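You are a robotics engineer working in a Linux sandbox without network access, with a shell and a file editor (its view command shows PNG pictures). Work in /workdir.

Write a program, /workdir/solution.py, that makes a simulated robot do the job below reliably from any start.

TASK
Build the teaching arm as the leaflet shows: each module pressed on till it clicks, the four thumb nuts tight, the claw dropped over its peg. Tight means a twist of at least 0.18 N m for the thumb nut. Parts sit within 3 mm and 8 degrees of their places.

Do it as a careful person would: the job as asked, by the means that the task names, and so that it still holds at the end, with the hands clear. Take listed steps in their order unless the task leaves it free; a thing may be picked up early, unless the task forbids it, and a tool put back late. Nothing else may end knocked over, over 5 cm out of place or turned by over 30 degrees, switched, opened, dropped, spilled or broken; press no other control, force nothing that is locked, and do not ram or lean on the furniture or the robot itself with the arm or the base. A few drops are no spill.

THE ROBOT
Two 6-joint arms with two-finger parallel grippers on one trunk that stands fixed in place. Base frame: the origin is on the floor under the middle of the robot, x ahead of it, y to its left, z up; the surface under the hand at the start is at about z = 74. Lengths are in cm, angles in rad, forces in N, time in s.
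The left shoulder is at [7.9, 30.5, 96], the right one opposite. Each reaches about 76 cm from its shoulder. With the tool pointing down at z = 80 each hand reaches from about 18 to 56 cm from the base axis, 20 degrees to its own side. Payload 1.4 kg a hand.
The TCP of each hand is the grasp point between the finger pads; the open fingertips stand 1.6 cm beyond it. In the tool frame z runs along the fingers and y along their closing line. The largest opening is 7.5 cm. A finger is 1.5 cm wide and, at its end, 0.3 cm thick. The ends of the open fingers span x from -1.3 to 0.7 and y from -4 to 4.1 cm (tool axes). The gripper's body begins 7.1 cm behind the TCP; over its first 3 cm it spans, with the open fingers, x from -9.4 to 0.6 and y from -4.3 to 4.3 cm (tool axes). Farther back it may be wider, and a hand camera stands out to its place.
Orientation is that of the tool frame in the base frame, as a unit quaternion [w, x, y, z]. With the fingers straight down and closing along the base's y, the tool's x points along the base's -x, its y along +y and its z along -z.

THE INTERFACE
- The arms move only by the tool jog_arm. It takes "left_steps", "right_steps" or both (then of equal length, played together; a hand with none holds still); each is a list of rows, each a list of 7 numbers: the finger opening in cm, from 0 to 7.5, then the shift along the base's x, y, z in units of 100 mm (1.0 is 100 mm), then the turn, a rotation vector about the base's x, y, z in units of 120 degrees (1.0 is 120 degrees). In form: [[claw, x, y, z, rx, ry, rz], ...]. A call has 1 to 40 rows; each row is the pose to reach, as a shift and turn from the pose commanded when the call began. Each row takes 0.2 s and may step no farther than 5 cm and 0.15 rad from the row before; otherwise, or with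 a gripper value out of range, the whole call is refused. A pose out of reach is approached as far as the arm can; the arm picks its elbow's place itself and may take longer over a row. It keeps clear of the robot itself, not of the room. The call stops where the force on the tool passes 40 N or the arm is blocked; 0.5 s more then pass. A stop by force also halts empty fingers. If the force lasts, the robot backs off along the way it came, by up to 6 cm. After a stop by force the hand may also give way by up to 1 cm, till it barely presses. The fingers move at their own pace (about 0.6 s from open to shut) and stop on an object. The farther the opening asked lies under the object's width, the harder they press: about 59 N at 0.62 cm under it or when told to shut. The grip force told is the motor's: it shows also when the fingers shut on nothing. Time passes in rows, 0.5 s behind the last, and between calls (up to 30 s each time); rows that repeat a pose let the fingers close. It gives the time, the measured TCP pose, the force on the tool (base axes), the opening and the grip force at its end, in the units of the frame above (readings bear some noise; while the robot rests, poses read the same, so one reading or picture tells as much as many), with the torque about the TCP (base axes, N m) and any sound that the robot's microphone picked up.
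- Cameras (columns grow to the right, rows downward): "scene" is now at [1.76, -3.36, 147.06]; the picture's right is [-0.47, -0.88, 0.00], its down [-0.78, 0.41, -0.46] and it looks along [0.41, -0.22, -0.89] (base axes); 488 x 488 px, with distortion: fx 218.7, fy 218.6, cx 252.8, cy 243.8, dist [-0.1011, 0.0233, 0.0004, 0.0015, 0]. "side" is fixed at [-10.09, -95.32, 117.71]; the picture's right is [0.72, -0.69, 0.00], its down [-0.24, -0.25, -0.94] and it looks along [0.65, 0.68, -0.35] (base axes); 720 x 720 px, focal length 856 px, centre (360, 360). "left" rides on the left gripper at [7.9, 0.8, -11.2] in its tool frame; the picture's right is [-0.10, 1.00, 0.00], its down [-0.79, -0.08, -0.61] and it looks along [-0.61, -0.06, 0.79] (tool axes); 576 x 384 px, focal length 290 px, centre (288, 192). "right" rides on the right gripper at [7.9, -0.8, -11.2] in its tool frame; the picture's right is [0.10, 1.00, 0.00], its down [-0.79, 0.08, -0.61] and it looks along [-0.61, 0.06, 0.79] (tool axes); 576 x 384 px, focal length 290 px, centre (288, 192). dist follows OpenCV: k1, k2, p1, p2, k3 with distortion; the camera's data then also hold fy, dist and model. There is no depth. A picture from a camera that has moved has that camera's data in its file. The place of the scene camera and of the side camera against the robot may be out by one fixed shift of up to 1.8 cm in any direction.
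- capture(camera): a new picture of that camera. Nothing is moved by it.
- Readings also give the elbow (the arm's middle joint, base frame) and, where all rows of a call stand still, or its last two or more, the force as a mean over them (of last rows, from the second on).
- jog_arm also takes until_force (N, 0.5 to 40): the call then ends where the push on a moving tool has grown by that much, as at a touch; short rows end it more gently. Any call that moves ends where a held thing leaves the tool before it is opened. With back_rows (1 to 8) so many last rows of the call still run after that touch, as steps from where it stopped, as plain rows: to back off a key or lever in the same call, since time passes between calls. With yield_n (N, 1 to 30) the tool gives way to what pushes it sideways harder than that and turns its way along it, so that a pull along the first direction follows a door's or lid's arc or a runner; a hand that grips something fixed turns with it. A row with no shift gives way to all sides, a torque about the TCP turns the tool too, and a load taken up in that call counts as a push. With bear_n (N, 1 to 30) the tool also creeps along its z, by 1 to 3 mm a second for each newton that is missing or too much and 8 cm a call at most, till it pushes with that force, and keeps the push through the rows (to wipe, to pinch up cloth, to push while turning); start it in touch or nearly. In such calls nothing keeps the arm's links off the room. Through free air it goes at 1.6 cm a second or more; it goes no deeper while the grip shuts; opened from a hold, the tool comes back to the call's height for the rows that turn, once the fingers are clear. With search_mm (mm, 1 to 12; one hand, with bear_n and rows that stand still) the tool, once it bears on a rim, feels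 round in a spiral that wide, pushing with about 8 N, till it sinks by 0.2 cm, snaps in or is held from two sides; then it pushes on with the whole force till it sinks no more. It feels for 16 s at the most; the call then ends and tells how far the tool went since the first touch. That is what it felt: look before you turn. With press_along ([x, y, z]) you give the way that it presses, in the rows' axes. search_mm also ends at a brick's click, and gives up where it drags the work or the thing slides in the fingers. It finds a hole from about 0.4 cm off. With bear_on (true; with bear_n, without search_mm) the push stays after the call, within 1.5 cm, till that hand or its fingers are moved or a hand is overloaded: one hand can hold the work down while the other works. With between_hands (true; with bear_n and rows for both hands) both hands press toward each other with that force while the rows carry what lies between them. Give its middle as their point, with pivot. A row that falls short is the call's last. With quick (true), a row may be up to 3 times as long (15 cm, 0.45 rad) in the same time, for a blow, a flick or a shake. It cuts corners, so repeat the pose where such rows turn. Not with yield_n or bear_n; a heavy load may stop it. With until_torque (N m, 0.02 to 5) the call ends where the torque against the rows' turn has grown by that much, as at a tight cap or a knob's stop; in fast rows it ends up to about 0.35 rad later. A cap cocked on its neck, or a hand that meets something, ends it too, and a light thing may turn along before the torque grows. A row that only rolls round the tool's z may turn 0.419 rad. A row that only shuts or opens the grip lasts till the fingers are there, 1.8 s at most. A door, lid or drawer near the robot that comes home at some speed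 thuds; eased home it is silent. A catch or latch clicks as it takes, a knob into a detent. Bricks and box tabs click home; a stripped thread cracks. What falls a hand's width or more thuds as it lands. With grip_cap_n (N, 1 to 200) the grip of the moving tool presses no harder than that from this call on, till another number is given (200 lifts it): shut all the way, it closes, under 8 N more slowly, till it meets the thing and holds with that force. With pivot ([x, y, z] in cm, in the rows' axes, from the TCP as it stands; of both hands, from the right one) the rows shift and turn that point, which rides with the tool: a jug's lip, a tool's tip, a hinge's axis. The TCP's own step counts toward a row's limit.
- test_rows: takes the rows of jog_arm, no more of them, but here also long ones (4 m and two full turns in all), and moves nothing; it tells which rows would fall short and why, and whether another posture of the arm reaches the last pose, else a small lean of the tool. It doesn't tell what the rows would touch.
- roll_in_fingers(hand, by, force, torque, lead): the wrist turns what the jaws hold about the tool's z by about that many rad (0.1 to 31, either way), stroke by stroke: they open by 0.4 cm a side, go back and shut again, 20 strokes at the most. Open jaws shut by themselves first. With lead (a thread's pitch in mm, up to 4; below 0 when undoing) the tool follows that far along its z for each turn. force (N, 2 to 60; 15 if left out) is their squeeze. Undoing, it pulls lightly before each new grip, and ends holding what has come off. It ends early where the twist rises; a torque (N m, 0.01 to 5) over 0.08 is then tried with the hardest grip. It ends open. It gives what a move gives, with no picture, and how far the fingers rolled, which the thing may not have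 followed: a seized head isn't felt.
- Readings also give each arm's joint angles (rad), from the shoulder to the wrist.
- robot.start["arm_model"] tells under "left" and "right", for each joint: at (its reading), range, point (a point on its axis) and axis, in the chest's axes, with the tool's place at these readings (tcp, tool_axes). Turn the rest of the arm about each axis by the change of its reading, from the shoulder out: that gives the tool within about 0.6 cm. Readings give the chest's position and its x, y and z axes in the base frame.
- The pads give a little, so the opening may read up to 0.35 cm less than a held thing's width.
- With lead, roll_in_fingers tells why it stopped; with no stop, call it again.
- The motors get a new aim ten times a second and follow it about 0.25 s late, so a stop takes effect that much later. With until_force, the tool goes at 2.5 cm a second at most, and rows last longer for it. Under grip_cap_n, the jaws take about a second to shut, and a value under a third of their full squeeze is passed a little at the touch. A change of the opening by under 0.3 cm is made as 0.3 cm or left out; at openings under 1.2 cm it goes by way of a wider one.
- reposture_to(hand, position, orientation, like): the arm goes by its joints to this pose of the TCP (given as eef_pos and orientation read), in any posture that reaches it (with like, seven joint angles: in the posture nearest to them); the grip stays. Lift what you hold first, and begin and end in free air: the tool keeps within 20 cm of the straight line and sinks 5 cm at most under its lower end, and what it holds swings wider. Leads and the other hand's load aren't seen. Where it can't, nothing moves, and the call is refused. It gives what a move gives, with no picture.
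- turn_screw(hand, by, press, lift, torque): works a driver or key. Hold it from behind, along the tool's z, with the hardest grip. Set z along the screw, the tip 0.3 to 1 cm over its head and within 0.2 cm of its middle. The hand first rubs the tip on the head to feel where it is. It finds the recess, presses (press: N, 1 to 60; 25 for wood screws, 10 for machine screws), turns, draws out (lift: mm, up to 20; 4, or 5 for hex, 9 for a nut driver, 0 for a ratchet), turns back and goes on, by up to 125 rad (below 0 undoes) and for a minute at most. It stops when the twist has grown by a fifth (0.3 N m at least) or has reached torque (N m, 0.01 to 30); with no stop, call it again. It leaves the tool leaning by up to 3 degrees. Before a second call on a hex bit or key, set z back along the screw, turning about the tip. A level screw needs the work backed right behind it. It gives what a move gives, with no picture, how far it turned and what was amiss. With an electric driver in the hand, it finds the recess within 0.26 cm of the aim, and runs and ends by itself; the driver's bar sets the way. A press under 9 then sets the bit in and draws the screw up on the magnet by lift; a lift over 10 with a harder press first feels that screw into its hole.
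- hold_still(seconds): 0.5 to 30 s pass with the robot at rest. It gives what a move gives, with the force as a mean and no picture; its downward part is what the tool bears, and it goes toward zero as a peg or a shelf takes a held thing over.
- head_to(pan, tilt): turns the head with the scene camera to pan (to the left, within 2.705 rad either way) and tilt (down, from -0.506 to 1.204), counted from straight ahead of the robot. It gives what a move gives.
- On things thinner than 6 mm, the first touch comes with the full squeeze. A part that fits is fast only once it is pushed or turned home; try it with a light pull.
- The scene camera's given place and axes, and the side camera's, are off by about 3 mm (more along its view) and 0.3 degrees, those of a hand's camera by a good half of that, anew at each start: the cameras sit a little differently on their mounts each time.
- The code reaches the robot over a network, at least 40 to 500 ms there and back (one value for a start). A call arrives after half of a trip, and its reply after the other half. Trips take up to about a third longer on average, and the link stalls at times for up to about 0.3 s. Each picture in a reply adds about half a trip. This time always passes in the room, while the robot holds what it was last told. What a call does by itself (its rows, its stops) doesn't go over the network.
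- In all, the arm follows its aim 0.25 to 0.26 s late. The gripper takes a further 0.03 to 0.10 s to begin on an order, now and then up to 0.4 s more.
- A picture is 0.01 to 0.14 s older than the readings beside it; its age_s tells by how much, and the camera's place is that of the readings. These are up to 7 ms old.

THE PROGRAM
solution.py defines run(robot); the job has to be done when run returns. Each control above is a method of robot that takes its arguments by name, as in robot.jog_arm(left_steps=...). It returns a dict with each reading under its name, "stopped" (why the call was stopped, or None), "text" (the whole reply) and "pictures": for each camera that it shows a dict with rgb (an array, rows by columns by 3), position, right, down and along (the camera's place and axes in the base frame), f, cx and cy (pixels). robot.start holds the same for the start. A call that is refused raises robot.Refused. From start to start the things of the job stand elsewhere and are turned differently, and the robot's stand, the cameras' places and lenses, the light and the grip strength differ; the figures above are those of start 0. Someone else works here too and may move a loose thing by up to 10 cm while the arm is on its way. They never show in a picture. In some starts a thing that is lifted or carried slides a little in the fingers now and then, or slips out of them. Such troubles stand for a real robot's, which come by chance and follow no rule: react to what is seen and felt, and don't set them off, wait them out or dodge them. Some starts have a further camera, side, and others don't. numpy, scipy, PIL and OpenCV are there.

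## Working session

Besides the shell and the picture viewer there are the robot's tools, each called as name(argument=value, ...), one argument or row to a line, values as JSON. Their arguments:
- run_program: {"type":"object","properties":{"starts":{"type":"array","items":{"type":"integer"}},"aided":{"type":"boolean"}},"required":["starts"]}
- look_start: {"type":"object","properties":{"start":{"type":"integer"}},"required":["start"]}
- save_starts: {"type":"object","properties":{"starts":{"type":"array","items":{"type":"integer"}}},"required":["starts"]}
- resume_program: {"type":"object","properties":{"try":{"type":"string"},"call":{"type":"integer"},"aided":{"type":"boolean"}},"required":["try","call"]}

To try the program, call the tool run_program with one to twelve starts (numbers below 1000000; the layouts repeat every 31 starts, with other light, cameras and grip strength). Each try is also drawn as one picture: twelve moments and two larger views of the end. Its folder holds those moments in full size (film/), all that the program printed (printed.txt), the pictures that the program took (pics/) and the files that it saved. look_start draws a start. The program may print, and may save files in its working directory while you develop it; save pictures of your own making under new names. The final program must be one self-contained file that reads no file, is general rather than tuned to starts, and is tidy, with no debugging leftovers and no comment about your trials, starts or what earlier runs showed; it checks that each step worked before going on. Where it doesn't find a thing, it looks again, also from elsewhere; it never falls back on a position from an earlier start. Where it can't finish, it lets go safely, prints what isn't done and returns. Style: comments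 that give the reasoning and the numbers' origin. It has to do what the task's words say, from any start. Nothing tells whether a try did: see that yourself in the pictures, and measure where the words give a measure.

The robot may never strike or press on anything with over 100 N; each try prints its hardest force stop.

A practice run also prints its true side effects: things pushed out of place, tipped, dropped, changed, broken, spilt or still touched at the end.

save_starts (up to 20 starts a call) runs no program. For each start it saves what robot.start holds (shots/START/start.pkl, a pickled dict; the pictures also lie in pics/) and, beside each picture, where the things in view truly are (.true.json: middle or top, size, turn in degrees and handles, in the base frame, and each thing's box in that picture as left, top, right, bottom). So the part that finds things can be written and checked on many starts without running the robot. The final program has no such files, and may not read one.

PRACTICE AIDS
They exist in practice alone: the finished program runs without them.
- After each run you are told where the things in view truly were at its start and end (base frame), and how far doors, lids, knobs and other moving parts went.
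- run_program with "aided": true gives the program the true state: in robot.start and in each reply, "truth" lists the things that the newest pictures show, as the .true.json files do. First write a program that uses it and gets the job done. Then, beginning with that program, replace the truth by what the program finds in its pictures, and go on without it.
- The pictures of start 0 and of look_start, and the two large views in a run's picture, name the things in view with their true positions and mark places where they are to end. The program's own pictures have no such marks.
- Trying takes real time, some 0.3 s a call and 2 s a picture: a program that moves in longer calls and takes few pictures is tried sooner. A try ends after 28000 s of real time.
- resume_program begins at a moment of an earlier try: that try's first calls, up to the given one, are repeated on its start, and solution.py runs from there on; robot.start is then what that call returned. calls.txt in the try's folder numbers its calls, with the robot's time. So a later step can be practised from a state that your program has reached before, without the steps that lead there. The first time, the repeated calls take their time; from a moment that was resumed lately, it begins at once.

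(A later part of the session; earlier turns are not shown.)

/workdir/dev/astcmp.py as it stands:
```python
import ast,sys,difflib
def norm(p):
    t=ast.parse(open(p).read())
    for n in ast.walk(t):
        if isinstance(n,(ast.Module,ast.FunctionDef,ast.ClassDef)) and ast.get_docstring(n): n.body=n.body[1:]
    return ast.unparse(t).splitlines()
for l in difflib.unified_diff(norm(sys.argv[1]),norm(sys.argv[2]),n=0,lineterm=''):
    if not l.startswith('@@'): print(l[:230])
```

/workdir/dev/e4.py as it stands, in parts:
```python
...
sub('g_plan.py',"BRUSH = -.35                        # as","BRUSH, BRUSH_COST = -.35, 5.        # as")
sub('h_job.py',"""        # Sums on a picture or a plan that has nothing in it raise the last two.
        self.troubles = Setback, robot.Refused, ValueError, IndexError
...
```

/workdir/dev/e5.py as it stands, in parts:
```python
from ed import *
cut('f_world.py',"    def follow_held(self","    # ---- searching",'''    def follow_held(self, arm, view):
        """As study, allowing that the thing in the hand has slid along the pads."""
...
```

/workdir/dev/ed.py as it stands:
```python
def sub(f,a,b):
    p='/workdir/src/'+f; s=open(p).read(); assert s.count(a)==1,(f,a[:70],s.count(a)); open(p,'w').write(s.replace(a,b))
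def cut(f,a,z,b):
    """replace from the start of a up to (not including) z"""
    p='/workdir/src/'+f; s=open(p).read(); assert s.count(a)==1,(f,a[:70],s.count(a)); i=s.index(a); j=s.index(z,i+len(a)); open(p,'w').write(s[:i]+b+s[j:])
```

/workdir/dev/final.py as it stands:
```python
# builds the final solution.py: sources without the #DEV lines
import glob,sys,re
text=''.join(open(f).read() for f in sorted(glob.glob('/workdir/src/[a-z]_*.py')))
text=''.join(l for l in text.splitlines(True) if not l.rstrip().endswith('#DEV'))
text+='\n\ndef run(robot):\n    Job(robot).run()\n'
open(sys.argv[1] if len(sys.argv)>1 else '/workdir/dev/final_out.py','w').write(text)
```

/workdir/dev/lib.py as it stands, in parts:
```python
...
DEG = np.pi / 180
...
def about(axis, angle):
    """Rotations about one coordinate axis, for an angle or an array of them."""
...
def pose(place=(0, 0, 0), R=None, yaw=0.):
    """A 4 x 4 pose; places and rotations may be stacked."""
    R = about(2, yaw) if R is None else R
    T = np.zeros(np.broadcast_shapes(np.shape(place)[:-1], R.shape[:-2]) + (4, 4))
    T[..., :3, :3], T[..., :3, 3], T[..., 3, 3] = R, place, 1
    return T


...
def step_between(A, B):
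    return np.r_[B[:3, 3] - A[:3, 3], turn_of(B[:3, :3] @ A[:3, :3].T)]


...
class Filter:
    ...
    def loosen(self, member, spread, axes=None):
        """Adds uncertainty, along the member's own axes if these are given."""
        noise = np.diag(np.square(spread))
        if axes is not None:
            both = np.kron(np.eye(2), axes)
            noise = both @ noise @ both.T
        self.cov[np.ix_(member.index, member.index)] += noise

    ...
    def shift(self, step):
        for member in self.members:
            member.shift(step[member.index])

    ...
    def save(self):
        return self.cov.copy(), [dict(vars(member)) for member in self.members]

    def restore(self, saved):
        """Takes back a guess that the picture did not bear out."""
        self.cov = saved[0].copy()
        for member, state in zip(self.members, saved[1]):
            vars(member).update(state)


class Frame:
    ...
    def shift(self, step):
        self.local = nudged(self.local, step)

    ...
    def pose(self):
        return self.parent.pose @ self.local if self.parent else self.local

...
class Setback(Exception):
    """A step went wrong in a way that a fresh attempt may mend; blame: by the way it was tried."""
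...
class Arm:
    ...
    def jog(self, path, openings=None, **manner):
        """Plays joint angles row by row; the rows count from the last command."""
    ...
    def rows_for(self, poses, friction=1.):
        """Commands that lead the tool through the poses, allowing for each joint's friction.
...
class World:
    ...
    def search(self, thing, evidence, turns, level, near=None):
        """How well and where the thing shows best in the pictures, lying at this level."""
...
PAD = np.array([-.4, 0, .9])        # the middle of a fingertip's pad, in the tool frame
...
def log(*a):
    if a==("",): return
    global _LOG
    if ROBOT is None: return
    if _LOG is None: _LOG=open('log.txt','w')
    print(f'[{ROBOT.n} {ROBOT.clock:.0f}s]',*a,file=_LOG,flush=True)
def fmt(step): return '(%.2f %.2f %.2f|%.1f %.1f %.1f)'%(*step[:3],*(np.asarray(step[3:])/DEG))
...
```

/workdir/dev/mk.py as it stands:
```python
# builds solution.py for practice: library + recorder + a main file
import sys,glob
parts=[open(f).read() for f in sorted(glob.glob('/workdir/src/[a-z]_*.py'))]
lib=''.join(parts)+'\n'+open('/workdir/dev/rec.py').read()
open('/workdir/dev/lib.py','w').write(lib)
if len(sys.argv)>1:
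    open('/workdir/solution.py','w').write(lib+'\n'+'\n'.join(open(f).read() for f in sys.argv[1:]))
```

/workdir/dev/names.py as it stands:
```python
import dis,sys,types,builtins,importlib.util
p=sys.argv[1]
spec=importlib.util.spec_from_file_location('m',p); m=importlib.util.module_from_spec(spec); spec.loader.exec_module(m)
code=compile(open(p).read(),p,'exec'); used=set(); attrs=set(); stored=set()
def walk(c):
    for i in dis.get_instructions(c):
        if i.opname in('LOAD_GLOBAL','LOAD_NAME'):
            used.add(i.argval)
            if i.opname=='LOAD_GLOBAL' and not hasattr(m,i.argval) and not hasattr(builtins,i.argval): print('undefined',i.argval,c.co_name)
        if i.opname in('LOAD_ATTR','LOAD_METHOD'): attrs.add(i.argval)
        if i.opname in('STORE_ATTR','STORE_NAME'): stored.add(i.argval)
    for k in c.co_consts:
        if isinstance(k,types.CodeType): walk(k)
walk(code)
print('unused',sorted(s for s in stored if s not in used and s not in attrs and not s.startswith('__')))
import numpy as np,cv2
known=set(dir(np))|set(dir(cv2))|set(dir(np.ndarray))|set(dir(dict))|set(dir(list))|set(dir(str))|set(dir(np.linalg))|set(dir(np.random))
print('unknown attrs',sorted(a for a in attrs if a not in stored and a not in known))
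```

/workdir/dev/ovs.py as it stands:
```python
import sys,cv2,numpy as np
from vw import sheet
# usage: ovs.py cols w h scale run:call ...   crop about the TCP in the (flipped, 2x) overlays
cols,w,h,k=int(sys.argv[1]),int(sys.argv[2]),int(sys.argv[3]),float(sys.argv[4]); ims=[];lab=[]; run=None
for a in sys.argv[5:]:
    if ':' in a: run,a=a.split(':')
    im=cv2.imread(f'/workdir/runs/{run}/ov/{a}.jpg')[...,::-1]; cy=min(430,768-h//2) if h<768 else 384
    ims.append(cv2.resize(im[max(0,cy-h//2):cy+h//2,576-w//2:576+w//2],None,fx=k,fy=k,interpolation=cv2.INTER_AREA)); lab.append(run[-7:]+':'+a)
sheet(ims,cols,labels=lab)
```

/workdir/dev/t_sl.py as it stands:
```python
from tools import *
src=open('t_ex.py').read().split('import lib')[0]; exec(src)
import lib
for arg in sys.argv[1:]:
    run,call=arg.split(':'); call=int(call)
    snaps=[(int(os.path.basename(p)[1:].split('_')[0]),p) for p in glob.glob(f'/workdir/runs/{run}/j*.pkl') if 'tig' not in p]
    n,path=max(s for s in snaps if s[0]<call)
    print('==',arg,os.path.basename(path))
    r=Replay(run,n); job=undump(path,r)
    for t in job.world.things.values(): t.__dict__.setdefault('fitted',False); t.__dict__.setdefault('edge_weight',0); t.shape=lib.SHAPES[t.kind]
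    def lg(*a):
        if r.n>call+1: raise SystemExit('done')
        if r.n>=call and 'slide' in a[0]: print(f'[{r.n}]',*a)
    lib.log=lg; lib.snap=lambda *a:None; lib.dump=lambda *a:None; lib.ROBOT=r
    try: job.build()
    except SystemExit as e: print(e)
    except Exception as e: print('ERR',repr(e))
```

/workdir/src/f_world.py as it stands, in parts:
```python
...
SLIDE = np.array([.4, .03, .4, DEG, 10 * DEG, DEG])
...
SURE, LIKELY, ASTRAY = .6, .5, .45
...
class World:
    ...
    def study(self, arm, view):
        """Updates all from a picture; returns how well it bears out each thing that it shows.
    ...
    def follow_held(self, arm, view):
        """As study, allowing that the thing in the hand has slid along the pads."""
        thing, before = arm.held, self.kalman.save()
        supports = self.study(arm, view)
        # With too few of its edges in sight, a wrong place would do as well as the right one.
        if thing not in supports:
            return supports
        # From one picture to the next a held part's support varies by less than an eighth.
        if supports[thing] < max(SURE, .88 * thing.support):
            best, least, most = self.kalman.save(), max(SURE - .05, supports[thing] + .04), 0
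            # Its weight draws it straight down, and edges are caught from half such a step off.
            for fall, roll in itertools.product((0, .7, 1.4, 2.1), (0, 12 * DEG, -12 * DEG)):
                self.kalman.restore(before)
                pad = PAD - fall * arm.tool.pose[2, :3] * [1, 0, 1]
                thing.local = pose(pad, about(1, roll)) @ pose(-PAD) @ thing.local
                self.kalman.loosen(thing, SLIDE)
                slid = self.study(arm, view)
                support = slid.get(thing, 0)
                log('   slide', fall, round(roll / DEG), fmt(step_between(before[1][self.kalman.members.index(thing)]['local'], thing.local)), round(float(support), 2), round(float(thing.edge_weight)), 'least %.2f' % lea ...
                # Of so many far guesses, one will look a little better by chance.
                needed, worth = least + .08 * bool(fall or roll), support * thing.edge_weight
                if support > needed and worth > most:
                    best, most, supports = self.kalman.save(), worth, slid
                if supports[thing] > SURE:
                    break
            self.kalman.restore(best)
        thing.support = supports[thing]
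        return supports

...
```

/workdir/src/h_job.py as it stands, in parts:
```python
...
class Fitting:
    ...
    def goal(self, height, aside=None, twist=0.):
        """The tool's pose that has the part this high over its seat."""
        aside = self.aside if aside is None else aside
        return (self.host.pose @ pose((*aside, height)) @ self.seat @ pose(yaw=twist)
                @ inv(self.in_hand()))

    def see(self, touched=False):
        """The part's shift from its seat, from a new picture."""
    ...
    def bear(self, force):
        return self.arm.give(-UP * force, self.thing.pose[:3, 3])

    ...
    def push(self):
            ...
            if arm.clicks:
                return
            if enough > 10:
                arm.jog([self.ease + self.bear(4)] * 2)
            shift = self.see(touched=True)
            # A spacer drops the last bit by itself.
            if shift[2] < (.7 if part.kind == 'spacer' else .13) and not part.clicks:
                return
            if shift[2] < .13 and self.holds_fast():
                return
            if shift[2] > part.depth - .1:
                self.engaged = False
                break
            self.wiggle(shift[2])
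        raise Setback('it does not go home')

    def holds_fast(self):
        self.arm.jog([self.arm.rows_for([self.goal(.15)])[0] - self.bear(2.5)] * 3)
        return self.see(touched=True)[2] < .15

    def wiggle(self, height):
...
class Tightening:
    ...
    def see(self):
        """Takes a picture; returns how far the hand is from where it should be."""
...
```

View /workdir/v/a.png

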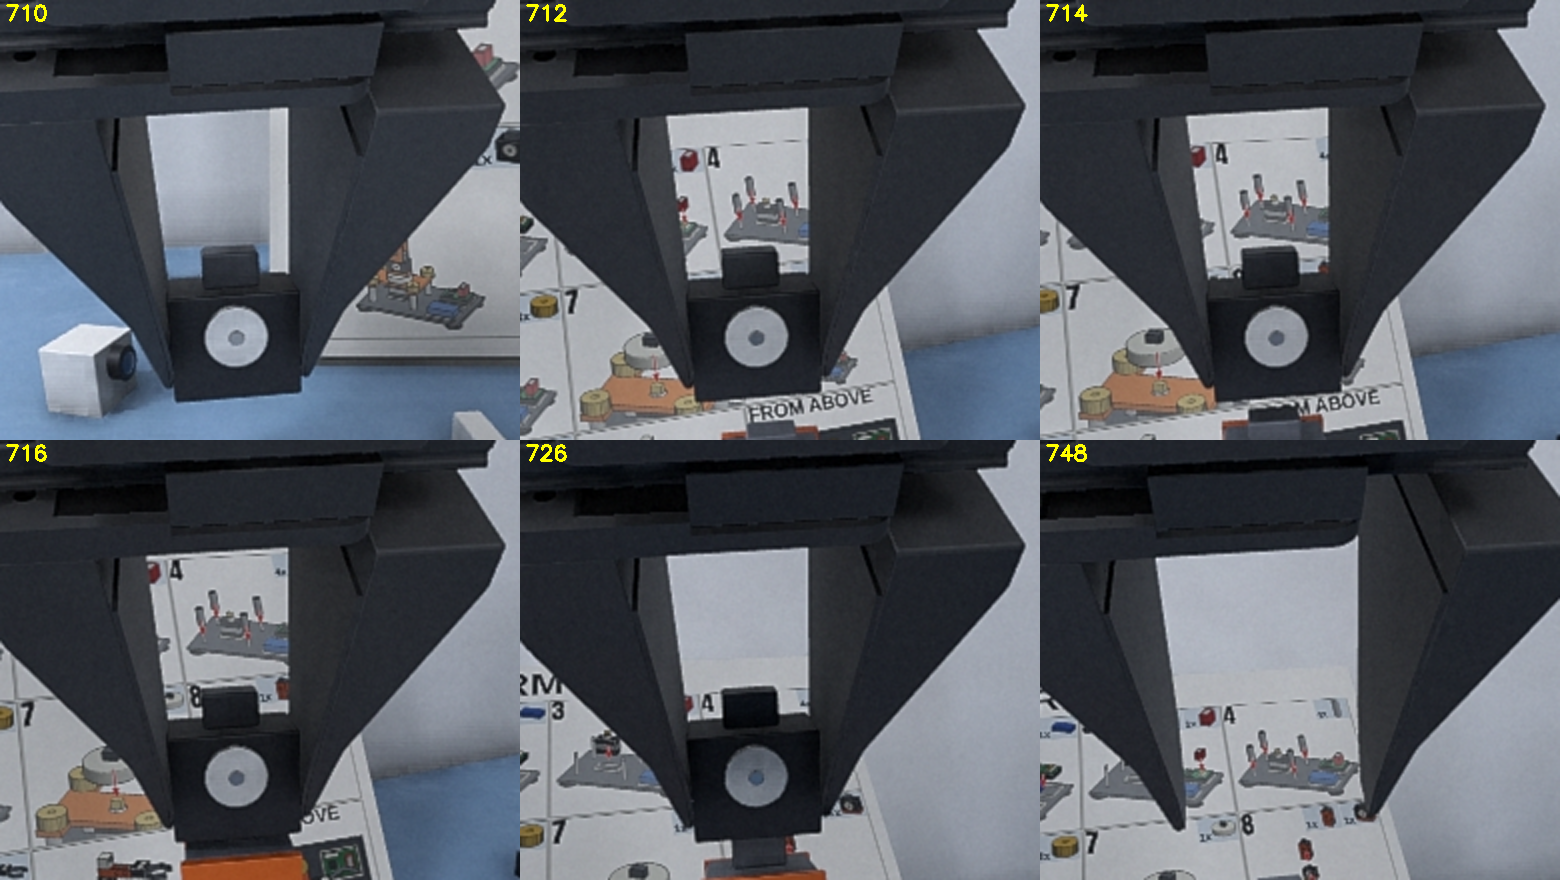

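```bash
cd /workdir; grep -E "examined|SETBACK|SEEK|righting" runs/041_start340/log.txt | tail -14 | cut -c1-170; awk -F'[][ ]' '$2==809' runs/041_start340/log.txt | grep trial | cut -c1-140; python - <<'EOF'
import glob,re,collections
for f in sorted(glob.glob('/workdir/runs/041_*/log.txt')+glob.glob('/workdir/runs/039_*/log.txt')):
    part=None; g=collections.OrderedDict()
    for l in open(f):
        m=re.match(r'\[(\d+) \d+s\] ===== (\S+)',l)
        if m: part=m[2]
        m=re.match(r'\[(\d+) \d+s\]\s+slide (\S+) (\S+) (\(.*\)) (\S+) (\d+) least (\S+)',l)
        if m: g.setdefault((int(m[1]),part),[]).append((m[2],m[3],m[4],float(m[5]),int(m[6]),float(m[7])))
    for k,v in g.items():
        acc=[x for x in v if x[3]>x[5]+.08*((x[0],x[1])!=('0','0'))]
        if acc: print(f.split('/')[3],k,'first',v[0][3:],'acc',acc[-1][:5])
    print(f.split('/')[3],len(g),'searches')
EOF
```

```text
[748 1478s] SETBACK elbow it does not go home | fit:2797 set_on:2768 run:2286 push:2252
[750 1481s] SETBACK elbow the elbow is not where it was | fit:2797 set_on:2763 pick:2593 confirm:1265
[750 1481s] SEEK elbow [55.15  4.17 90.78]
[818 1702s]    examined elbow 1 [66.47  4.15 75.18] 91.7
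[818 1702s] SETBACK elbow it lies toppled over | fit:2797 set_on:2743 stand_up:2738
[818 1702s] SEEK elbow [66.47  4.15 75.18]
[830 1749s]    examined elbow 1 [66.52  4.29 75.22] 90.9
[830 1749s] SETBACK elbow it lies toppled over | fit:2797 set_on:2743 stand_up:2738
[830 1749s] SEEK elbow [66.52  4.29 75.22]
[840 1791s]    examined elbow 1 [66.32  4.61 75.29] 89.4
[840 1791s] SETBACK elbow it lies toppled over | fit:2797 set_on:2743 stand_up:2738
[809 1647s]    trial elbow 4 [53.42 -2.34 76.97] -177 lean 0 support 0.24 edges -31.7 colours 1261
[809 1647s]    trial elbow 1 [53.78 -1.78 76.59] 91 lean 0 support 0.23 edges -32.2 colours 1235
[809 1647s]    trial elbow 4 [56.14 -2.16 76.98] 3 lean 0 support 0.21 edges -40.5 colours 1184
[809 1647s]    trial elbow 1 [55.23 -3.33 76.59] -179 lean 0 support 0.23 edges -29.4 colours 1162
[809 1647s]    trial elbow 1 [55.31 -0.06 76.59] 0 lean 0 support 0.20 edges -39.3 colours 1110
[809 1647s]    trial elbow 0 [55.08 -2.26 75.43] -161 lean 0 support 0.24 edges -29.4 colours 1126
[809 1647s]    trial elbow 2 [56.65 -1.83 76.59] 91 lean 0 support 0.21 edges -40.6 colours 1125
[809 1647s]    trial elbow 5 [54.85 -2.58 78.94] -8 lean 0 support 0.28 edges -25.4 colours 1099
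[809 1647s]    trial elbow 4 [54.54 -3.27 76.98] -88 lean 0 support 0.25 edges -25.4 colours 1026
[809 1647s]    trial elbow 4 [54.43 -0.33 76.97] 94 lean 0 support 0.23 edges -34.5 colours 874
[809 1647s]    trial elbow 4 [53.42 -2.34 76.98] -177 lean 0 support 0.24 edges -31.7 colours 1261
[809 1647s]    trial elbow 2 [53.71 -1.84 76.78] -84 lean 11 support 0.23 edges -33.0 colours 1275
[809 1647s]    trial elbow 1 [53.78 -1.78 76.59] 91 lean 0 support 0.23 edges -32.2 colours 1235
[809 1647s]    trial elbow 4 [56.14 -2.16 76.98] 3 lean 0 support 0.21 edges -40.5 colours 1184
[809 1647s]    trial elbow 2 [56.85  0.96 75.32] 105 lean 28 support 0.14 edges -16.9 colours 1044
[809 1647s]    trial elbow 2 [54.19  0.13 75.96] -64 lean 29 support 0.15 edges -13.8 colours 1081
[809 1647s]    trial elbow 1 [55.23 -3.33 76.59] -179 lean 0 support 0.23 edges -29.4 colours 1162
[809 1647s]    trial elbow 1 [55.31 -0.06 76.59] 0 lean 0 support 0.20 edges -39.3 colours 1110
[809 1647s]    trial elbow 0 [55.08 -2.26 75.43] -161 lean 0 support 0.24 edges -29.4 colours 1126
[809 1647s]    trial elbow 2 [55.47  1.5  74.83] -176 lean 27 support 0.11 edges -23.9 colours 1145
039_start324 (598, 'elbow') first (0.81, 91, 0.55) acc ('0', '0', '(0.35 -0.01 0.53|0.2 1.0 -0.2)', 0.81, 91)
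039_start324 9 searches
039_start325 (196, 'deck') first (0.77, 121, 0.55) acc ('0', '0', '(-0.07 -0.01 -0.27|-0.0 -3.9 -0.0)', 0.77, 121)
039_start325 7 searches
039_start326 11 searches
039_start327 6 searches
039_start328 (220, 'deck') first (0.79, 114, 0.55) acc ('0', '0', '(-0.04 -0.00 -0.29|1.9 -0.7 -0.5)', 0.79, 114)
039_start328 8 searches
039_start329 (197, 'deck') first (0.74, 149, 0.55) acc ('0', '0', '(0.11 0.01 0.25|-0.4 4.0 0.0)', 0.74, 149)
039_start329 (669, 'elbow') first (0.64, 72, 0.62) acc ('0', '0', '(0.15 0.00 -0.14|0.1 1.5 -0.1)', 0.64, 72)
039_start329 10 searches
039_start330 (221, 'deck') first (0.81, 133, 0.55) acc ('0', '0', '(-0.09 -0.00 -0.17|0.1 -3.1 -0.1)', 0.81, 133)
039_start330 (224, 'deck') first (0.83, 123, 0.55) acc ('0', '0', '(-0.06 -0.00 -0.28|0.4 -3.4 -0.1)', 0.83, 123)
039_start330 6 searches
039_start331 (238, 'deck') first (0.78, 143, 0.71) acc ('0', '0', '(-0.07 0.01 -0.08|0.4 -0.5 -0.6)', 0.78, 143)
039_start331 11 searches
039_start332 (223, 'deck') first (0.77, 105, 0.6) acc ('0', '0', '(-0.05 0.01 -0.15|0.5 -1.8 -0.3)', 0.77, 105)
039_start332 7 searches
039_start333 (367, 'righting') first (0.66, 47, 0.55) acc ('0', '0', '(0.21 -0.01 -0.21|-4.5 -18.4 -1.7)', 0.66, 47)
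039_start333 5 searches
039_start334 3 searches
039_start335 (703, 'shoulder') first (0.77, 143, 0.55) acc ('0', '0', '(0.17 0.00 0.21|0.2 0.2 -0.0)', 0.77, 143)
039_start335 10 searches
041_start336 (207, 'deck') first (0.8, 126, 0.55) acc ('0', '0', '(-0.02 -0.01 -0.23|0.1 -3.0 0.1)', 0.8, 126)
041_start336 5 searches
041_start337 (181, 'deck') first (0.76, 120, 0.66) acc ('0', '0', '(0.01 -0.01 -0.15|0.5 -1.1 -0.1)', 0.76, 120)
041_start337 9 searches
041_start338 (182, 'deck') first (0.72, 111, 0.55) acc ('0', '0', '(-0.10 0.00 -0.30|2.1 -0.7 -0.9)', 0.72, 111)
041_start338 (734, 'head') first (0.57, 67, 0.6) acc ('0.7', '-12', '(-0.07 0.01 0.19|0.1 0.6 0.0)', 0.68, 33)
041_start338 14 searches
041_start339 4 searches
041_start340 (197, 'deck') first (0.77, 116, 0.65) acc ('0', '0', '(-0.03 0.00 -0.13|0.1 -2.0 0.1)', 0.77, 116)
041_start340 (716, 'elbow') first (0.58, 71, 0.59) acc ('0.7', '12', '(0.55 0.00 -0.02|-0.1 16.7 0.2)', 0.7, 53)
041_start340 5 searches
041_start341 5 searches
041_start342 (189, 'deck') first (0.8, 209, 0.62) acc ('0', '0', '(0.08 0.01 0.39|-0.3 3.7 -0.2)', 0.8, 209)
041_start342 (529, 'nut') first (0.6, 45, 0.59) acc ('0', '0', '(-0.02 0.00 -0.02|-0.1 -2.0 0.1)', 0.6, 45)
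041_start342 (629, 'shoulder') first (0.82, 139, 0.55) acc ('0', '0', '(0.10 -0.01 0.66|0.3 -0.9 0.1)', 0.82, 139)
041_start342 (716, 'stopover') first (0.78, 34, 0.55) acc ('0', '0', '(0.17 0.00 0.21|-0.1 -0.2 0.3)', 0.78, 34)
041_start342 11 searches
041_start343 (190, 'spacer') first (0.57, 9, 0.56) acc ('0', '0', '(-0.32 0.01 0.07|-0.1 -4.6 0.0)', 0.57, 9)
041_start343 11 searches
041_start344 (223, 'deck') first (0.8, 118, 0.55) acc ('0', '0', '(-0.06 0.00 -0.22|-0.3 -3.4 -0.0)', 0.8, 118)
041_start344 (226, 'deck') first (0.8, 123, 0.55) acc ('0', '0', '(-0.09 0.00 -0.27|0.3 -4.0 -0.1)', 0.8, 123)
041_start344 8 searches
041_start345 (225, 'deck') first (0.79, 119, 0.55) acc ('0', '0', '(-0.10 0.01 -0.25|0.3 -3.3 -0.4)', 0.79, 119)
041_start345 6 searches
041_start346 (182, 'deck') first (0.67, 114, 0.55) acc ('0', '0', '(-0.10 0.00 -0.24|0.4 -3.2 -0.3)', 0.67, 114)
041_start346 12 searches
041_start347 (699, 'shoulder') first (0.24, 148, 0.55) acc ('1.4', '0', '(1.24 -0.03 0.97|0.2 5.3 -0.6)', 0.79, 154)
041_start347 7 searches
```

```bash
cd /workdir/dev; python - <<'EOF'
from ed import *
cut('f_world.py', "            best, least, most = self.kalman.save()", "            self.kalman.restore(best)", '''            best, least = self.kalman.save(), max(SURE - .05, supports[thing] + .04)
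            most = supports[thing] * thing.edge_weight
            # Its weight draws it straight down, and edges are caught from half such a step off.
            for fall, roll in itertools.product((0, .7, 1.4, 2.1), (0, 12 * DEG, -12 * DEG)):
                self.kalman.restore(before)
                pad = PAD - fall * arm.tool.pose[2, :3] * [1, 0, 1]
                thing.local = pose(pad, about(1, roll)) @ pose(-PAD) @ thing.local
                self.kalman.loosen(thing, SLIDE)
                slid = self.study(arm, view)
                support, far = slid.get(thing, 0), bool(fall or roll)
                matched = support * thing.edge_weight
                log('   slide', fall, round(roll / DEG), fmt(step_between(before[1][self.kalman.members.index(thing)]['local'], thing.local)), round(float(support), 2), round(float(thing.edge_weight)), 'most %.0f' % most, 'least %.2f' % least)   #DEV
                # Of so many far guesses one looks better by chance, or by hiding the edges that fit
                # worst; so it has to match clearly more of them, both in share and in number.
                if support > least + .08 * far and matched > most * (1 + .2 * far):
                    best, most, supports = self.kalman.save(), matched, slid
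                if supports[thing] > SURE:
                    break
''')
EOF
python mk.py; (timeout 500 python t_sl.py 036_start271:950 036_start252:55 033_start205:71 2>&1 | cut -c1-150 | grep -v " 0\.[2-4][0-9]* [0-9]* most") & (timeout 500 python t_sl.py 041_start340:716 041_start347:699 041_start342:629 2>&1 | cut -c1-150 | grep -v " 0\.[2-4][0-9]* [0-9]* most"); wait; python ovs.py 3 1152 768 .45 041_start340:814 816 818
```

```text
== 036_start271:950 j943_shor.pkl
[950]    slide 2.1 0 (1.59 -0.06 1.72|0.6 7.6 -0.6) 0.77 160 most 31 least 0.55
done
== 036_start252:55 j44_baty.pkl
[55]    slide 0 0 (0.28 -0.00 0.66|-0.0 9.1 -0.0) 0.55 88 most 36 least 0.55
[55]    slide 0 12 (0.32 -0.00 0.62|0.1 9.1 0.0) 0.83 83 most 49 least 0.55
done
== 033_start205:71 j62_sero.pkl
[71]    slide 0.7 -12 (-0.78 0.01 0.96|-0.6 -26.7 0.3) 0.5 142 most 34 least 0.55
[71]    slide 1.4 0 (1.21 0.00 1.20|-0.1 9.3 0.3) 0.75 156 most 34 least 0.55
done
== 041_start340:716 j702_elbw.pkl
[716]    slide 0 0 (0.15 -0.00 -0.10|0.2 1.2 -0.4) 0.58 71 most 38 least 0.59
[716]    slide 0 12 (0.21 -0.00 -0.17|0.2 1.9 -0.5) 0.58 70 most 38 least 0.59
[716]    slide 0 -12 (0.04 -0.01 0.02|0.0 0.2 -0.1) 0.56 72 most 38 least 0.59
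[716]    slide 0.7 0 (0.13 -0.01 0.06|0.1 3.3 -0.6) 0.56 71 most 38 least 0.59
[716]    slide 0.7 12 (0.55 0.00 -0.02|-0.1 16.7 0.2) 0.7 53 most 38 least 0.59
diverged at 718: jog_arm vs capture
== 041_start347:699 j692_shor.pkl
[699]    slide 1.4 0 (1.24 -0.03 0.97|0.2 5.3 -0.6) 0.79 154 most 27 least 0.55
done
== 041_start342:629 j620_shor.pkl
[629]    slide 0 0 (0.10 -0.01 0.66|0.3 -0.9 0.1) 0.82 139 most 40 least 0.55
done
```

View /workdir/v/a.png

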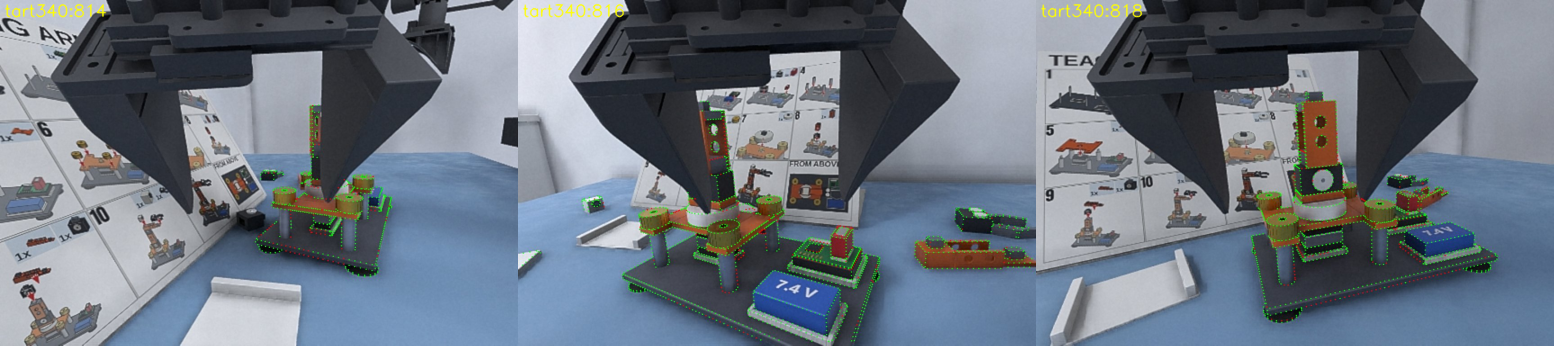

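```bash
cd /workdir; for f in runs/0{2,3,4}*/log.txt; do grep -n "SETBACK.*does not go home" $f | while IFS=: read n rest; do p=$(echo "$rest" | awk '{print $4}'); h=$(head -n $n $f | grep "see push" | tail -1 | awk '{print $8}' | cut -d'|' -f1); th=$(head -n $n $f | tail -8 | grep -c thud); rel=$(head -n $n $f | grep released | tail -1 | cut -d')' -f2); echo "$(echo $f | cut -d/ -f2) $p h=$h thud=$th $rel | next: $(tail -n +$((n+1)) $f | grep SETBACK | head -1 | cut -c1-60)"; done; done | tail -40; grep -h SETBACK runs/041_*/log.txt | cut -d']' -f2 | cut -c1-70 | sort | uniq -c; for f in runs/041_*/log.txt; do echo $f $(grep -c "stopped at" $f) $(grep -c " prove" $f); done
```

```text
020_start53 spacer h=0.31 thud=0  0.67 clicks 1 | next: [182 311s] SETBACK spacer 1 it does not show in the hand | f
030_start164 deck h=0.40 thud=0  0.77 clicks 0 | next: 
033_start189 deck h=0.39 thud=0  0.68 clicks 0 | next: 
033_start203 deck h=0.36 thud=0  0.73 clicks 0 | next: [667 1298s] SETBACK disc it lies elsewhere than thought | fi
036_start278 deck h=0.31 thud=0  0.75 clicks 0 | next: 
041_start340 elbow h=0.66 thud=1  0.39 clicks 0 | next: [750 1481s] SETBACK elbow the elbow is not where it was | fi
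      1  SETBACK battery it lies elsewhere than thought | fit:2797 set_on:2763
      1  SETBACK board it lies elsewhere than thought | fit:2797 set_on:2763 p
      1  SETBACK claw it lies elsewhere than thought | fit:2797 set_on:2763 pi
      3  SETBACK disc it lies elsewhere than thought | fit:2797 set_on:2763 pi
      1  SETBACK elbow it does not go home | fit:2797 set_on:2768 run:2286 pus
      3  SETBACK elbow it lies toppled over | fit:2797 set_on:2743 stand_up:27
      1  SETBACK elbow the elbow is not where it was | fit:2797 set_on:2763 pi
      1  SETBACK head it lies elsewhere than thought | fit:2797 set_on:2763 pi
      1  SETBACK nut 2 stopped in row 1 (right hand): the held thing left the 
      1  SETBACK shoulder stopped in row 4 (right hand): the held thing left t
      1  SETBACK shoulder stopped in row 9 (left hand): the held thing left th
runs/041_start336/log.txt 4 10
runs/041_start337/log.txt 6 11
runs/041_start338/log.txt 9 14
runs/041_start339/log.txt 3 8
runs/041_start340/log.txt 6 12
runs/041_start341/log.txt 6 11
runs/041_start342/log.txt 2 9
runs/041_start343/log.txt 7 13
runs/041_start344/log.txt 9 14
runs/041_start345/log.txt 3 11
runs/041_start346/log.txt 7 14
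runs/041_start347/log.txt 8 15
```

```bash
cd /workdir/dev; python - <<'EOF'
from ed import *
H='h_job.py'
sub(H, '''            if shift[2] < .13 and self.holds_fast():
''', '''            if shift[2] < .13 and self.pull(.15) < .15:
''')
sub(H, '''        raise Setback('it does not go home')

    def holds_fast(self):
        self.arm.jog([self.arm.rows_for([self.goal(.15)])[0] - self.bear(2.5)] * 3)
        return self.see(touched=True)[2] < .15
''', '''        # Left perched on the tip of its peg it would fall, so it is taken off if it will come.
        if self.engaged and part.clicks and not arm.clicks and shift[2] > part.depth / 2:
            self.engaged = self.pull(part.depth + .3) < part.depth
        raise Setback('it does not go home')

    def pull(self, height):
        """Pulls lightly toward this height; returns the height that the part comes to."""
        self.arm.jog([self.arm.rows_for([self.goal(height)])[0] - self.bear(2.5)] * 3)
        return self.see(touched=True)[2]
''')
EOF
python - <<'EOF'
import glob,re,collections
import numpy as np
for f in sorted(glob.glob('/workdir/runs/041_*/log.txt')):
    part=None; c=collections.Counter(); p=collections.Counter(); low={}; fin=[]
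    for l in open(f):
        m=re.match(r'\[(\d+) \d+s\] ===== (\S+ ?\d?) ',l)
        if m: part=m[2]
        if 'see enter T' in l: c[part]+=1
        if 'see push' in l: p[part]+=1
        m=re.search(r'released \((\S+) (\S+) (\S+)\|(\S+) (\S+) (\S+)\) (\S+)',l)
        if m and (float(m[7])<.6 or max(abs(float(m[1])),abs(float(m[2])))>.15 or abs(float(m[6]))>4): fin.append((part,m[0][9:]))
    print(f.split('/')[3],{k:v for k,v in c.items() if v>5},'push',{k:v for k,v in p.items() if v>1},fin)
EOF
```

```text
041_start336 {'board': 9} push {'deck': 2} []
041_start337 {} push {'deck': 2} []
041_start338 {} push {'deck': 3} []
041_start339 {'spacer 4': 6} push {} []
041_start340 {'radio': 6} push {'deck': 2, 'elbow': 4} [('elbow', '(0.00 0.00 0.44|-0.0 -0.0 0.0) 0.39')]
041_start341 {} push {} []
041_start342 {} push {'deck': 2} [('spacer 1', '(0.02 -0.00 0.04|-0.1 -0.0 0.0) 0.55'), ('spacer 4', '(0.01 -0.01 0.03|0.0 0.0 0.0) 0.53')]
041_start343 {'servo': 13} push {} [('spacer 1', '(0.01 0.00 -0.00|-0.1 -0.1 -0.0) 0.55')]
041_start344 {'spacer 3': 7} push {'deck': 3} []
041_start345 {'battery': 7} push {'deck': 3, 'claw': 3} []
041_start346 {} push {'deck': 2} [('spacer 1', '(-0.01 0.01 0.02|0.0 0.1 -0.0) 0.48'), ('spacer 4', '(-0.01 0.01 0.01|0.0 0.0 -0.0) 0.58')]
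041_start347 {'board': 13} push {} []
```

```bash
cd /workdir; show(){ awk -v p="===== $2" 'index($0,p){f=1;print;next} f&&/=====/{exit} f' runs/$1/log.txt | grep -v " look \|approach" | sed 's/ ray .*//' | cut -c1-130; }; show 041_start347 board; show 041_start343 servo; show 041_start345 claw; show 041_start344 deck
```

```text
[21 25s] ===== board right 90 20 cost 0.5 7.5 7.0
[27 42s]   gripped 5.47 53.1 [ 1.3 -1.4  3.3] (-0.01 0.06 -0.06|-0.1 0.3 -0.2)
[29 44s]   lifted (0.04 -0.02 0.09|0.0 1.7 -0.2) 0.79 5.49
[31 51s]   see enter F (0.20 0.13 2.73|-1.0 -0.0 0.7) F [-0.2 -0.8  2. ] aim [0. 0.]
[33 53s]   see enter F (0.21 -0.07 1.11|-0.5 -0.5 0.2) F [-0.8 -1.3  1.8] aim [0. 0.]
[35 55s]   see enter T (0.17 -0.10 0.45|0.4 -0.9 -0.1) F [ 2.7  1.7 10.1] aim [0. 0.]
[37 58s]   see enter T (0.17 -0.09 0.45|-0.0 -1.1 -0.2) F [3.1 4.5 7.5] aim [0. 0.]
[39 60s]   see enter T (0.16 -0.10 0.47|0.5 -0.4 0.0) F [-5.1 -0.3 11.1] aim [0. 0.]
[41 62s]   see enter F (0.15 -0.17 0.87|-0.4 -0.1 0.1) F [0.8 0.  1. ] aim [0. 0.]
[43 64s]   see enter T (-0.03 0.11 0.54|0.2 0.2 -0.1) F [2.2 0.9 9.2] aim [0. 0.]
[45 67s]   see enter T (-0.07 0.18 0.55|0.4 -0.2 -0.5) F [-8.1 -2.1  6. ] aim [ 0.   -0.02]
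[47 69s]   see enter F (-0.11 0.09 1.18|0.2 -0.1 -0.4) F [1.5 0.8 0. ] aim [ 0.   -0.02]
[49 72s]   see enter T (0.16 -0.26 0.53|-0.5 -0.2 0.4) F [-4.3 -1.9  8.5] aim [ 0.   -0.02]
[51 75s]   see enter T (0.15 -0.25 0.53|-0.6 -0.2 0.4) F [3.3 1.6 7.7] aim [ 0.   -0.02]
[53 77s]   see enter F (-0.08 0.02 1.17|-0.3 0.0 0.3) F [-7.2 -3.8  0.2] aim [ 0.   -0.02]
[55 80s]   see enter T (0.25 -0.26 0.54|-0.4 -0.3 -0.1) F [-1.9 -2.   9.1] aim [ 0.   -0.02]
[57 83s]   see enter T (0.25 -0.25 0.54|-0.3 -0.3 -0.1) F [3.8 2.  8.7] aim [ 0.   -0.02]
[59 85s]   see enter F (0.26 -0.29 0.77|-0.5 -0.5 -0.1) F [ 4.   1.5 -0.4] aim [ 0.   -0.02]
[61 86s]   see enter F (0.07 -0.04 1.16|0.1 -0.0 -0.1) F [ 8.   3.3 -2.6] aim [ 0.   -0.02]
[63 89s]   see enter T (-0.08 0.13 0.51|0.7 0.4 -0.1) F [3.5 1.7 6.2] aim [ 0.   -0.02]
[65 92s]   see enter T (-0.03 0.09 0.53|0.5 0.1 -0.0) F [-6.  -3.3  2.4] aim [ 0.   -0.02]
[67 94s]   see enter F (0.12 0.17 1.21|0.3 0.1 -0.2) F [-0.8 -1.  -0.2] aim [ 0.   -0.02]
[69 96s]   see enter T (0.18 0.01 0.53|-0.2 -0.0 -0.2) F [-3.1 -0.2  5.3] aim [ 0.   -0.02]
[71 99s]   see enter T (-0.02 -0.13 0.18|-0.3 -0.4 -0.2) F [5.9 4.4 1.8] aim [ 0.   -0.02]
[72 101s]    HEARD snap None
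[72 101s]   push 22 [-1.4 -0.6 21.4] 1 (-0.33 -0.05 -0.51|-0.3 0.7 -0.1)
[74 104s]   released (-0.01 -0.04 0.04|0.1 0.1 -0.2) 0.79 clicks 1
[58 90s] ===== servo left 90 15 cost 0.2 6.4 5.4
[64 103s]   gripped 3.91 58.4 [-0.5 -0.4  2.7] (-0.33 0.06 -0.08|0.2 0.2 0.1)
[66 105s]   lifted (0.01 -0.01 -0.08|0.1 0.2 -0.0) 0.75 3.91
[68 113s]   see enter F (-0.26 -0.13 2.75|-0.1 0.1 0.2) F [ 0.2 -0.6  0.8] aim [0. 0.]
[70 115s]    slide 0 0 (0.36 -0.01 -0.22|0.3 4.4 0.0) 0.54 165 least 0.66
[70 115s]   see enter F (-0.18 -0.06 1.08|-0.1 0.1 0.2) F [-0.2  0.3  2.1] aim [0. 0.]
[72 118s]   see enter T (-0.03 -0.15 0.46|-0.1 -0.1 -0.2) F [ 4.2 -1.6 10.6] aim [0. 0.]
[74 120s]   see enter T (-0.03 -0.15 0.46|-0.7 0.1 -0.2) F [ 6.4 -1.4  7.6] aim [0. 0.]
[76 122s]   see enter F (-0.12 -0.69 0.49|-1.0 0.4 -0.4) F [ 7.7 -3.7  0.4] aim [0. 0.]
[78 124s]    relock base 0.78 [54.35  4.97 74.01] 0 -89
[78 124s]   see enter F (0.32 0.21 1.49|0.4 -0.5 -0.2) F [-7.3  3.  -0.9] aim [0. 0.]
[80 126s]    relock base 0.77 [54.33  4.98 74.01] 0 -89
[80 126s]   see enter F (-0.14 -0.30 1.12|-0.7 0.3 0.0) F [ 6.8 -2.9 -0.8] aim [0. 0.]
[82 130s]   see enter T (0.14 0.63 0.44|1.0 -0.2 0.1) F [-8.8  4.2  0. ] aim [0. 0.]
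[84 131s]   see enter T (0.14 0.66 0.44|0.3 -0.1 0.1) F [-8.3  3.6  6.2] aim [0. 0.]
[86 135s]   see enter T (0.10 0.57 0.45|1.3 -0.6 0.0) F [-7.   4.2  0.8] aim [0. 0.]
[88 137s]   see enter F (0.10 0.53 1.34|1.0 -0.4 0.0) F [-4.8  2.9 -0.8] aim [0. 0.]
[90 138s]   see enter F (-0.25 -0.28 0.95|-0.8 0.2 0.2) F [ 5.1 -3.8 -1.7] aim [0. 0.]
[92 140s]   see enter F (0.04 -0.22 1.08|-0.3 0.0 -0.0) F [ 1.9 -0.9 -3.6] aim [0. 0.]
[94 142s]   see enter T (0.19 0.28 0.59|1.0 -0.4 -0.1) F [-0.1 -1.2  1.3] aim [0. 0.]
[96 146s]   see enter T (0.01 0.10 0.47|0.2 -0.0 0.1) F [-6.6  3.3 -0.9] aim [0. 0.]
[98 148s]   see enter F (0.02 0.06 0.91|-0.1 0.2 0.1) F [ 6.7 -2.5 -0.9] aim [0. 0.]
[100 150s]   see enter T (0.06 0.22 0.60|0.5 -0.1 -0.0) F [-7.1  2.7  1.2] aim [0. 0.]
[102 153s]   see enter T (-0.05 0.18 0.62|0.5 -0.1 0.1) F [-9.   3.3 -0.3] aim [0. 0.]
[104 155s]   see enter F (-0.20 -0.10 1.18|-0.3 0.3 0.1) F [ 7.1 -3.1 -1.7] aim [0. 0.]
[106 158s]   see enter T (-0.12 0.06 0.45|0.2 -0.1 0.1) F [ 7.7 -3.7  4.2] aim [0. 0.]
[108 159s]   see enter T (-0.12 0.06 0.45|0.2 -0.1 0.1) F [ 4.5 -2.2  8.7] aim [0. 0.]
[110 162s]   see enter T (-0.12 -0.17 0.49|0.0 0.2 0.1) F [-4.1  1.5  0.2] aim [ 0.   -0.02]
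[112 164s]   see enter F (-0.31 0.09 1.46|0.3 0.0 0.3) F [ 2.3 -1.3 -0.7] aim [ 0.   -0.02]
[114 167s]   see enter T (0.04 0.11 0.28|0.4 -0.1 -0.1) F [-0.5  1.1  1.3] aim [ 0.   -0.02]
[115 169s]    HEARD snap None
[115 169s]   push 22 [-2.8  2.3 23.1] 1 (-0.25 -0.07 -0.55|0.2 0.9 -0.3)
[117 172s]   released (0.00 0.01 0.03|0.0 0.2 0.0) 0.78 clicks 1
[789 1477s] ===== claw right 90 50 cost 1.7 5.4 4.4
[792 1488s]    relock claw 0.25 [ 69.36 -28.23  74.01] 0 -62
[792 1488s]    trial claw 0 [ 66.83 -26.47  73.97] -68 lean 0 support 0.74 edges 48.6 colours 5524
[792 1488s] SETBACK claw it lies elsewhere than thought | fit:2797 set_on:2763 pick:2600
[792 1488s] ===== claw right 90 35 cost 1.0 5.4 4.4
[797 1498s]   gripped 2.87 52.1 [ 5.7 -0.2  3.7] (-0.14 0.11 -0.20|0.2 0.4 0.0)
[799 1499s]   lifted (0.03 0.01 0.02|-0.1 0.2 0.2) 0.79 2.87
[801 1508s]   see enter F (-0.02 -0.23 2.51|-1.2 -0.1 0.6) F [8.3 4.2 2.8] aim [0. 0.]
[803 1509s]   see enter F (0.06 -0.10 1.63|0.2 -0.2 -0.3) F [8.2 4.1 3.6] aim [0. 0.]
[805 1512s]   see enter T (-0.02 0.05 0.62|0.1 -0.1 -0.2) F [6.  3.3 2.3] aim [0. 0.]
[806 1514s]   push 2 [-5.9 -2.  -2.5] 0 (0.07 -0.06 0.11|0.3 0.1 -0.2)
[807 1514s]   see push T (-0.04 0.06 0.17|0.1 0.4 -0.1) F [-5.9 -2.  -2.5] aim [-0.02  0.03]
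[809 1519s]   push 2 [-7.3 -3.3 -3.3] 0 (0.08 -0.08 0.19|0.3 -0.1 -0.4)
[810 1519s]   see push T (-0.00 0.06 0.26|0.1 0.3 -0.4) F [-7.3 -3.3 -3.3] aim [0. 0.]
[812 1525s]   push 2 [4.2 1.9 3.1] 0 (0.01 -0.02 -0.01|0.3 0.4 -0.1)
[813 1525s]   see push T (0.01 -0.01 0.03|-0.4 0.2 -0.1) F [4.2 1.9 3.1] aim [0. 0.]
[815 1528s]   released (0.01 -0.02 0.05|0.0 -0.1 -0.2) 0.79 clicks 0
[816 1533s] END []
[816 1533s] real 3603 cpu 141
[208 316s] ===== deck left 90 15 cost 0.5 4.6 3.6
[213 325s]   gripped 2.14 55.1 [ 4.1 -0.6  3.1] (-0.05 -0.02 0.06|-0.1 -0.3 -0.2)
[215 327s]   lifted (0.01 -0.02 0.04|0.0 -0.1 0.2) 0.8 2.14
[217 331s]   see enter F (-0.15 -0.44 3.24|-0.9 0.3 -0.5) F [0.4 0.6 0.5] aim [0. 0.]
[219 333s]   see enter F (-0.06 0.05 1.97|0.3 0.2 -0.0) F [-1.   0.6  1.6] aim [0. 0.]
[221 335s]   see enter T (-0.03 0.06 0.65|-0.0 -0.1 0.1) F [-0.2  0.4  1.4] aim [0. 0.]
[222 337s]   push 10 [-4.1  2.  14.6] 0 (-0.14 0.13 -0.29|0.1 0.4 0.1)
[223 337s]    slide 0 0 (-0.06 0.00 -0.22|-0.3 -3.4 -0.0) 0.8 118 least 0.55
[223 337s]   see push T (-0.03 0.01 0.19|3.3 -0.1 0.2) F [-4.1  2.  14.6] aim [-0.02  0.04]
[225 344s]   push 10 [ 3.9 -3.5 14.4] 0 (-0.02 0.04 -0.11|-0.3 0.2 0.0)
[226 344s]    slide 0 0 (-0.09 0.00 -0.27|0.3 -4.0 -0.1) 0.8 123 least 0.55
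[226 344s]   see push T (-0.02 0.03 0.26|4.1 -0.8 0.1) F [ 3.9 -3.5 14.4] aim [0. 0.]
[228 350s]   push 10 [ 4.7 -2.8 13. ] 0 (0.03 0.05 -0.17|-0.2 -0.3 0.2)
[229 350s]   see push T (-0.01 0.04 0.01|0.9 -0.5 -0.0) F [ 4.7 -2.8 13. ] aim [0. 0.]
[231 353s]   released (-0.01 0.03 0.04|-0.1 0.1 -0.1) 0.8 clicks 0
```

```bash
cd /workdir/dev; cp final_out.py final_before.py; python mk.py; python final.py; python astcmp.py final_before.py final_out.py; awk 'length>100' final_out.py | wc -l; python names.py final_out.py | head -1; grep -c "holds_fast\|DEV\|log(" final_out.py; python final.py /workdir/solution.py; cp -r ../src ../old/src_042; cp /workdir/solution.py ../old/solution_042.py; head -30 /workdir/solution.py; tail -45 /workdir/solution.py
```

```text
--- 
+++ 
-            best, least, most = (self.kalman.save(), max(SURE - 0.05, supports[thing] + 0.04), 0)
+            best, least = (self.kalman.save(), max(SURE - 0.05, supports[thing] + 0.04))
+            most = supports[thing] * thing.edge_weight
-                support = slid.get(thing, 0)
-                needed, worth = (least + 0.08 * bool(fall or roll), support * thing.edge_weight)
-                if support > needed and worth > most:
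-                    best, most, supports = (self.kalman.save(), worth, slid)
+                support, far = (slid.get(thing, 0), bool(fall or roll))
+                matched = support * thing.edge_weight
+                if support > least + 0.08 * far and matched > most * (1 + 0.2 * far):
+                    best, most, supports = (self.kalman.save(), matched, slid)
-            if shift[2] < 0.13 and self.holds_fast():
+            if shift[2] < 0.13 and self.pull(0.15) < 0.15:
+        if self.engaged and part.clicks and (not arm.clicks) and (shift[2] > part.depth / 2):
+            self.engaged = self.pull(part.depth + 0.3) < part.depth
-    def holds_fast(self):
-        self.arm.jog([self.arm.rows_for([self.goal(0.15)])[0] - self.bear(2.5)] * 3)
-        return self.see(touched=True)[2] < 0.15
+    def pull(self, height):
+        self.arm.jog([self.arm.rows_for([self.goal(height)])[0] - self.bear(2.5)] * 3)
+        return self.see(touched=True)[2]
0
unused ['blame']
1
"""Builds the teaching arm from its kit, in the leaflet's order.

The joints have about 0.6 mm of play, while the arms read their own pose only to some millimetres
and degrees. So everything is done by the hand cameras, which see the held part and its seat in one
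picture: each thing is a model of coloured boxes and cylinders, found by its colours and then
followed by its edges, and one Kalman filter holds the things' poses with the arms' reading errors.

For each part the program plans a grip, takes the part, lowers it onto its peg, pushes it home and
checks that by ear and by eye. A nut is then run down in strokes until its twist shows it tight.
A step that fails raises Setback; the hands are then freed, the part is sought and tried afresh.

Lengths are in cm, angles in rad, forces in N and torques in N m. Poses are 4 x 4 matrices.
"""

import collections
import contextlib
import functools
import itertools
import re

import cv2
import numpy as np
from scipy.spatial import ConvexHull
from scipy.spatial.transform import Rotation

DEG = np.pi / 180
UP = np.array([0., 0., 1.])
TABLE_Z = 74.0          # as the task gives it; the filter learns each arm's height against it


                    while not needed.known:
                        self.seek(needed)
                if not self.is_on(part):
                    self.set_on(part)
                if self.is_on(part):
                    thing.attach(self.world[part.host])
                    if part.kind == 'nut':
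                        self.tighten(part)
                    return True
            except self.troubles as setback:
                print(f'{part.name}: {setback}')
                self.failures += getattr(setback, 'blame', True)
                if self.failures > 4:
                    break
                # Repeated trouble may mean that it doesn't lie the way it seems to.
                thing.found &= self.failures < 2 or thing.parent is not None
        return False

    def run(self):
        try:
            self.survey()
            self.build()
        except Exception as trouble:        # whatever it is, the hands still have to let go safely
            print(trouble)
        self.finish()

    def build(self):
        for part in PARTS[len(self.done):]:
            if not self.fit(part):
                break
            self.done.append(part)

    def finish(self):
        """Lets go of everything, takes the hands clear and says what is not done."""
        for step in (self.free_hands, *(lambda arm=arm: self.park(arm) for arm in self.world.arms)):
            try:
                step()
            except self.troubles as setback:
                print(setback)
        missing = [part.name for part in PARTS if part not in self.done]
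        print('Not done: ' + ', '.join(missing) if missing else 'The teaching arm is built.')


def run(robot):
    Job(robot).run()
```

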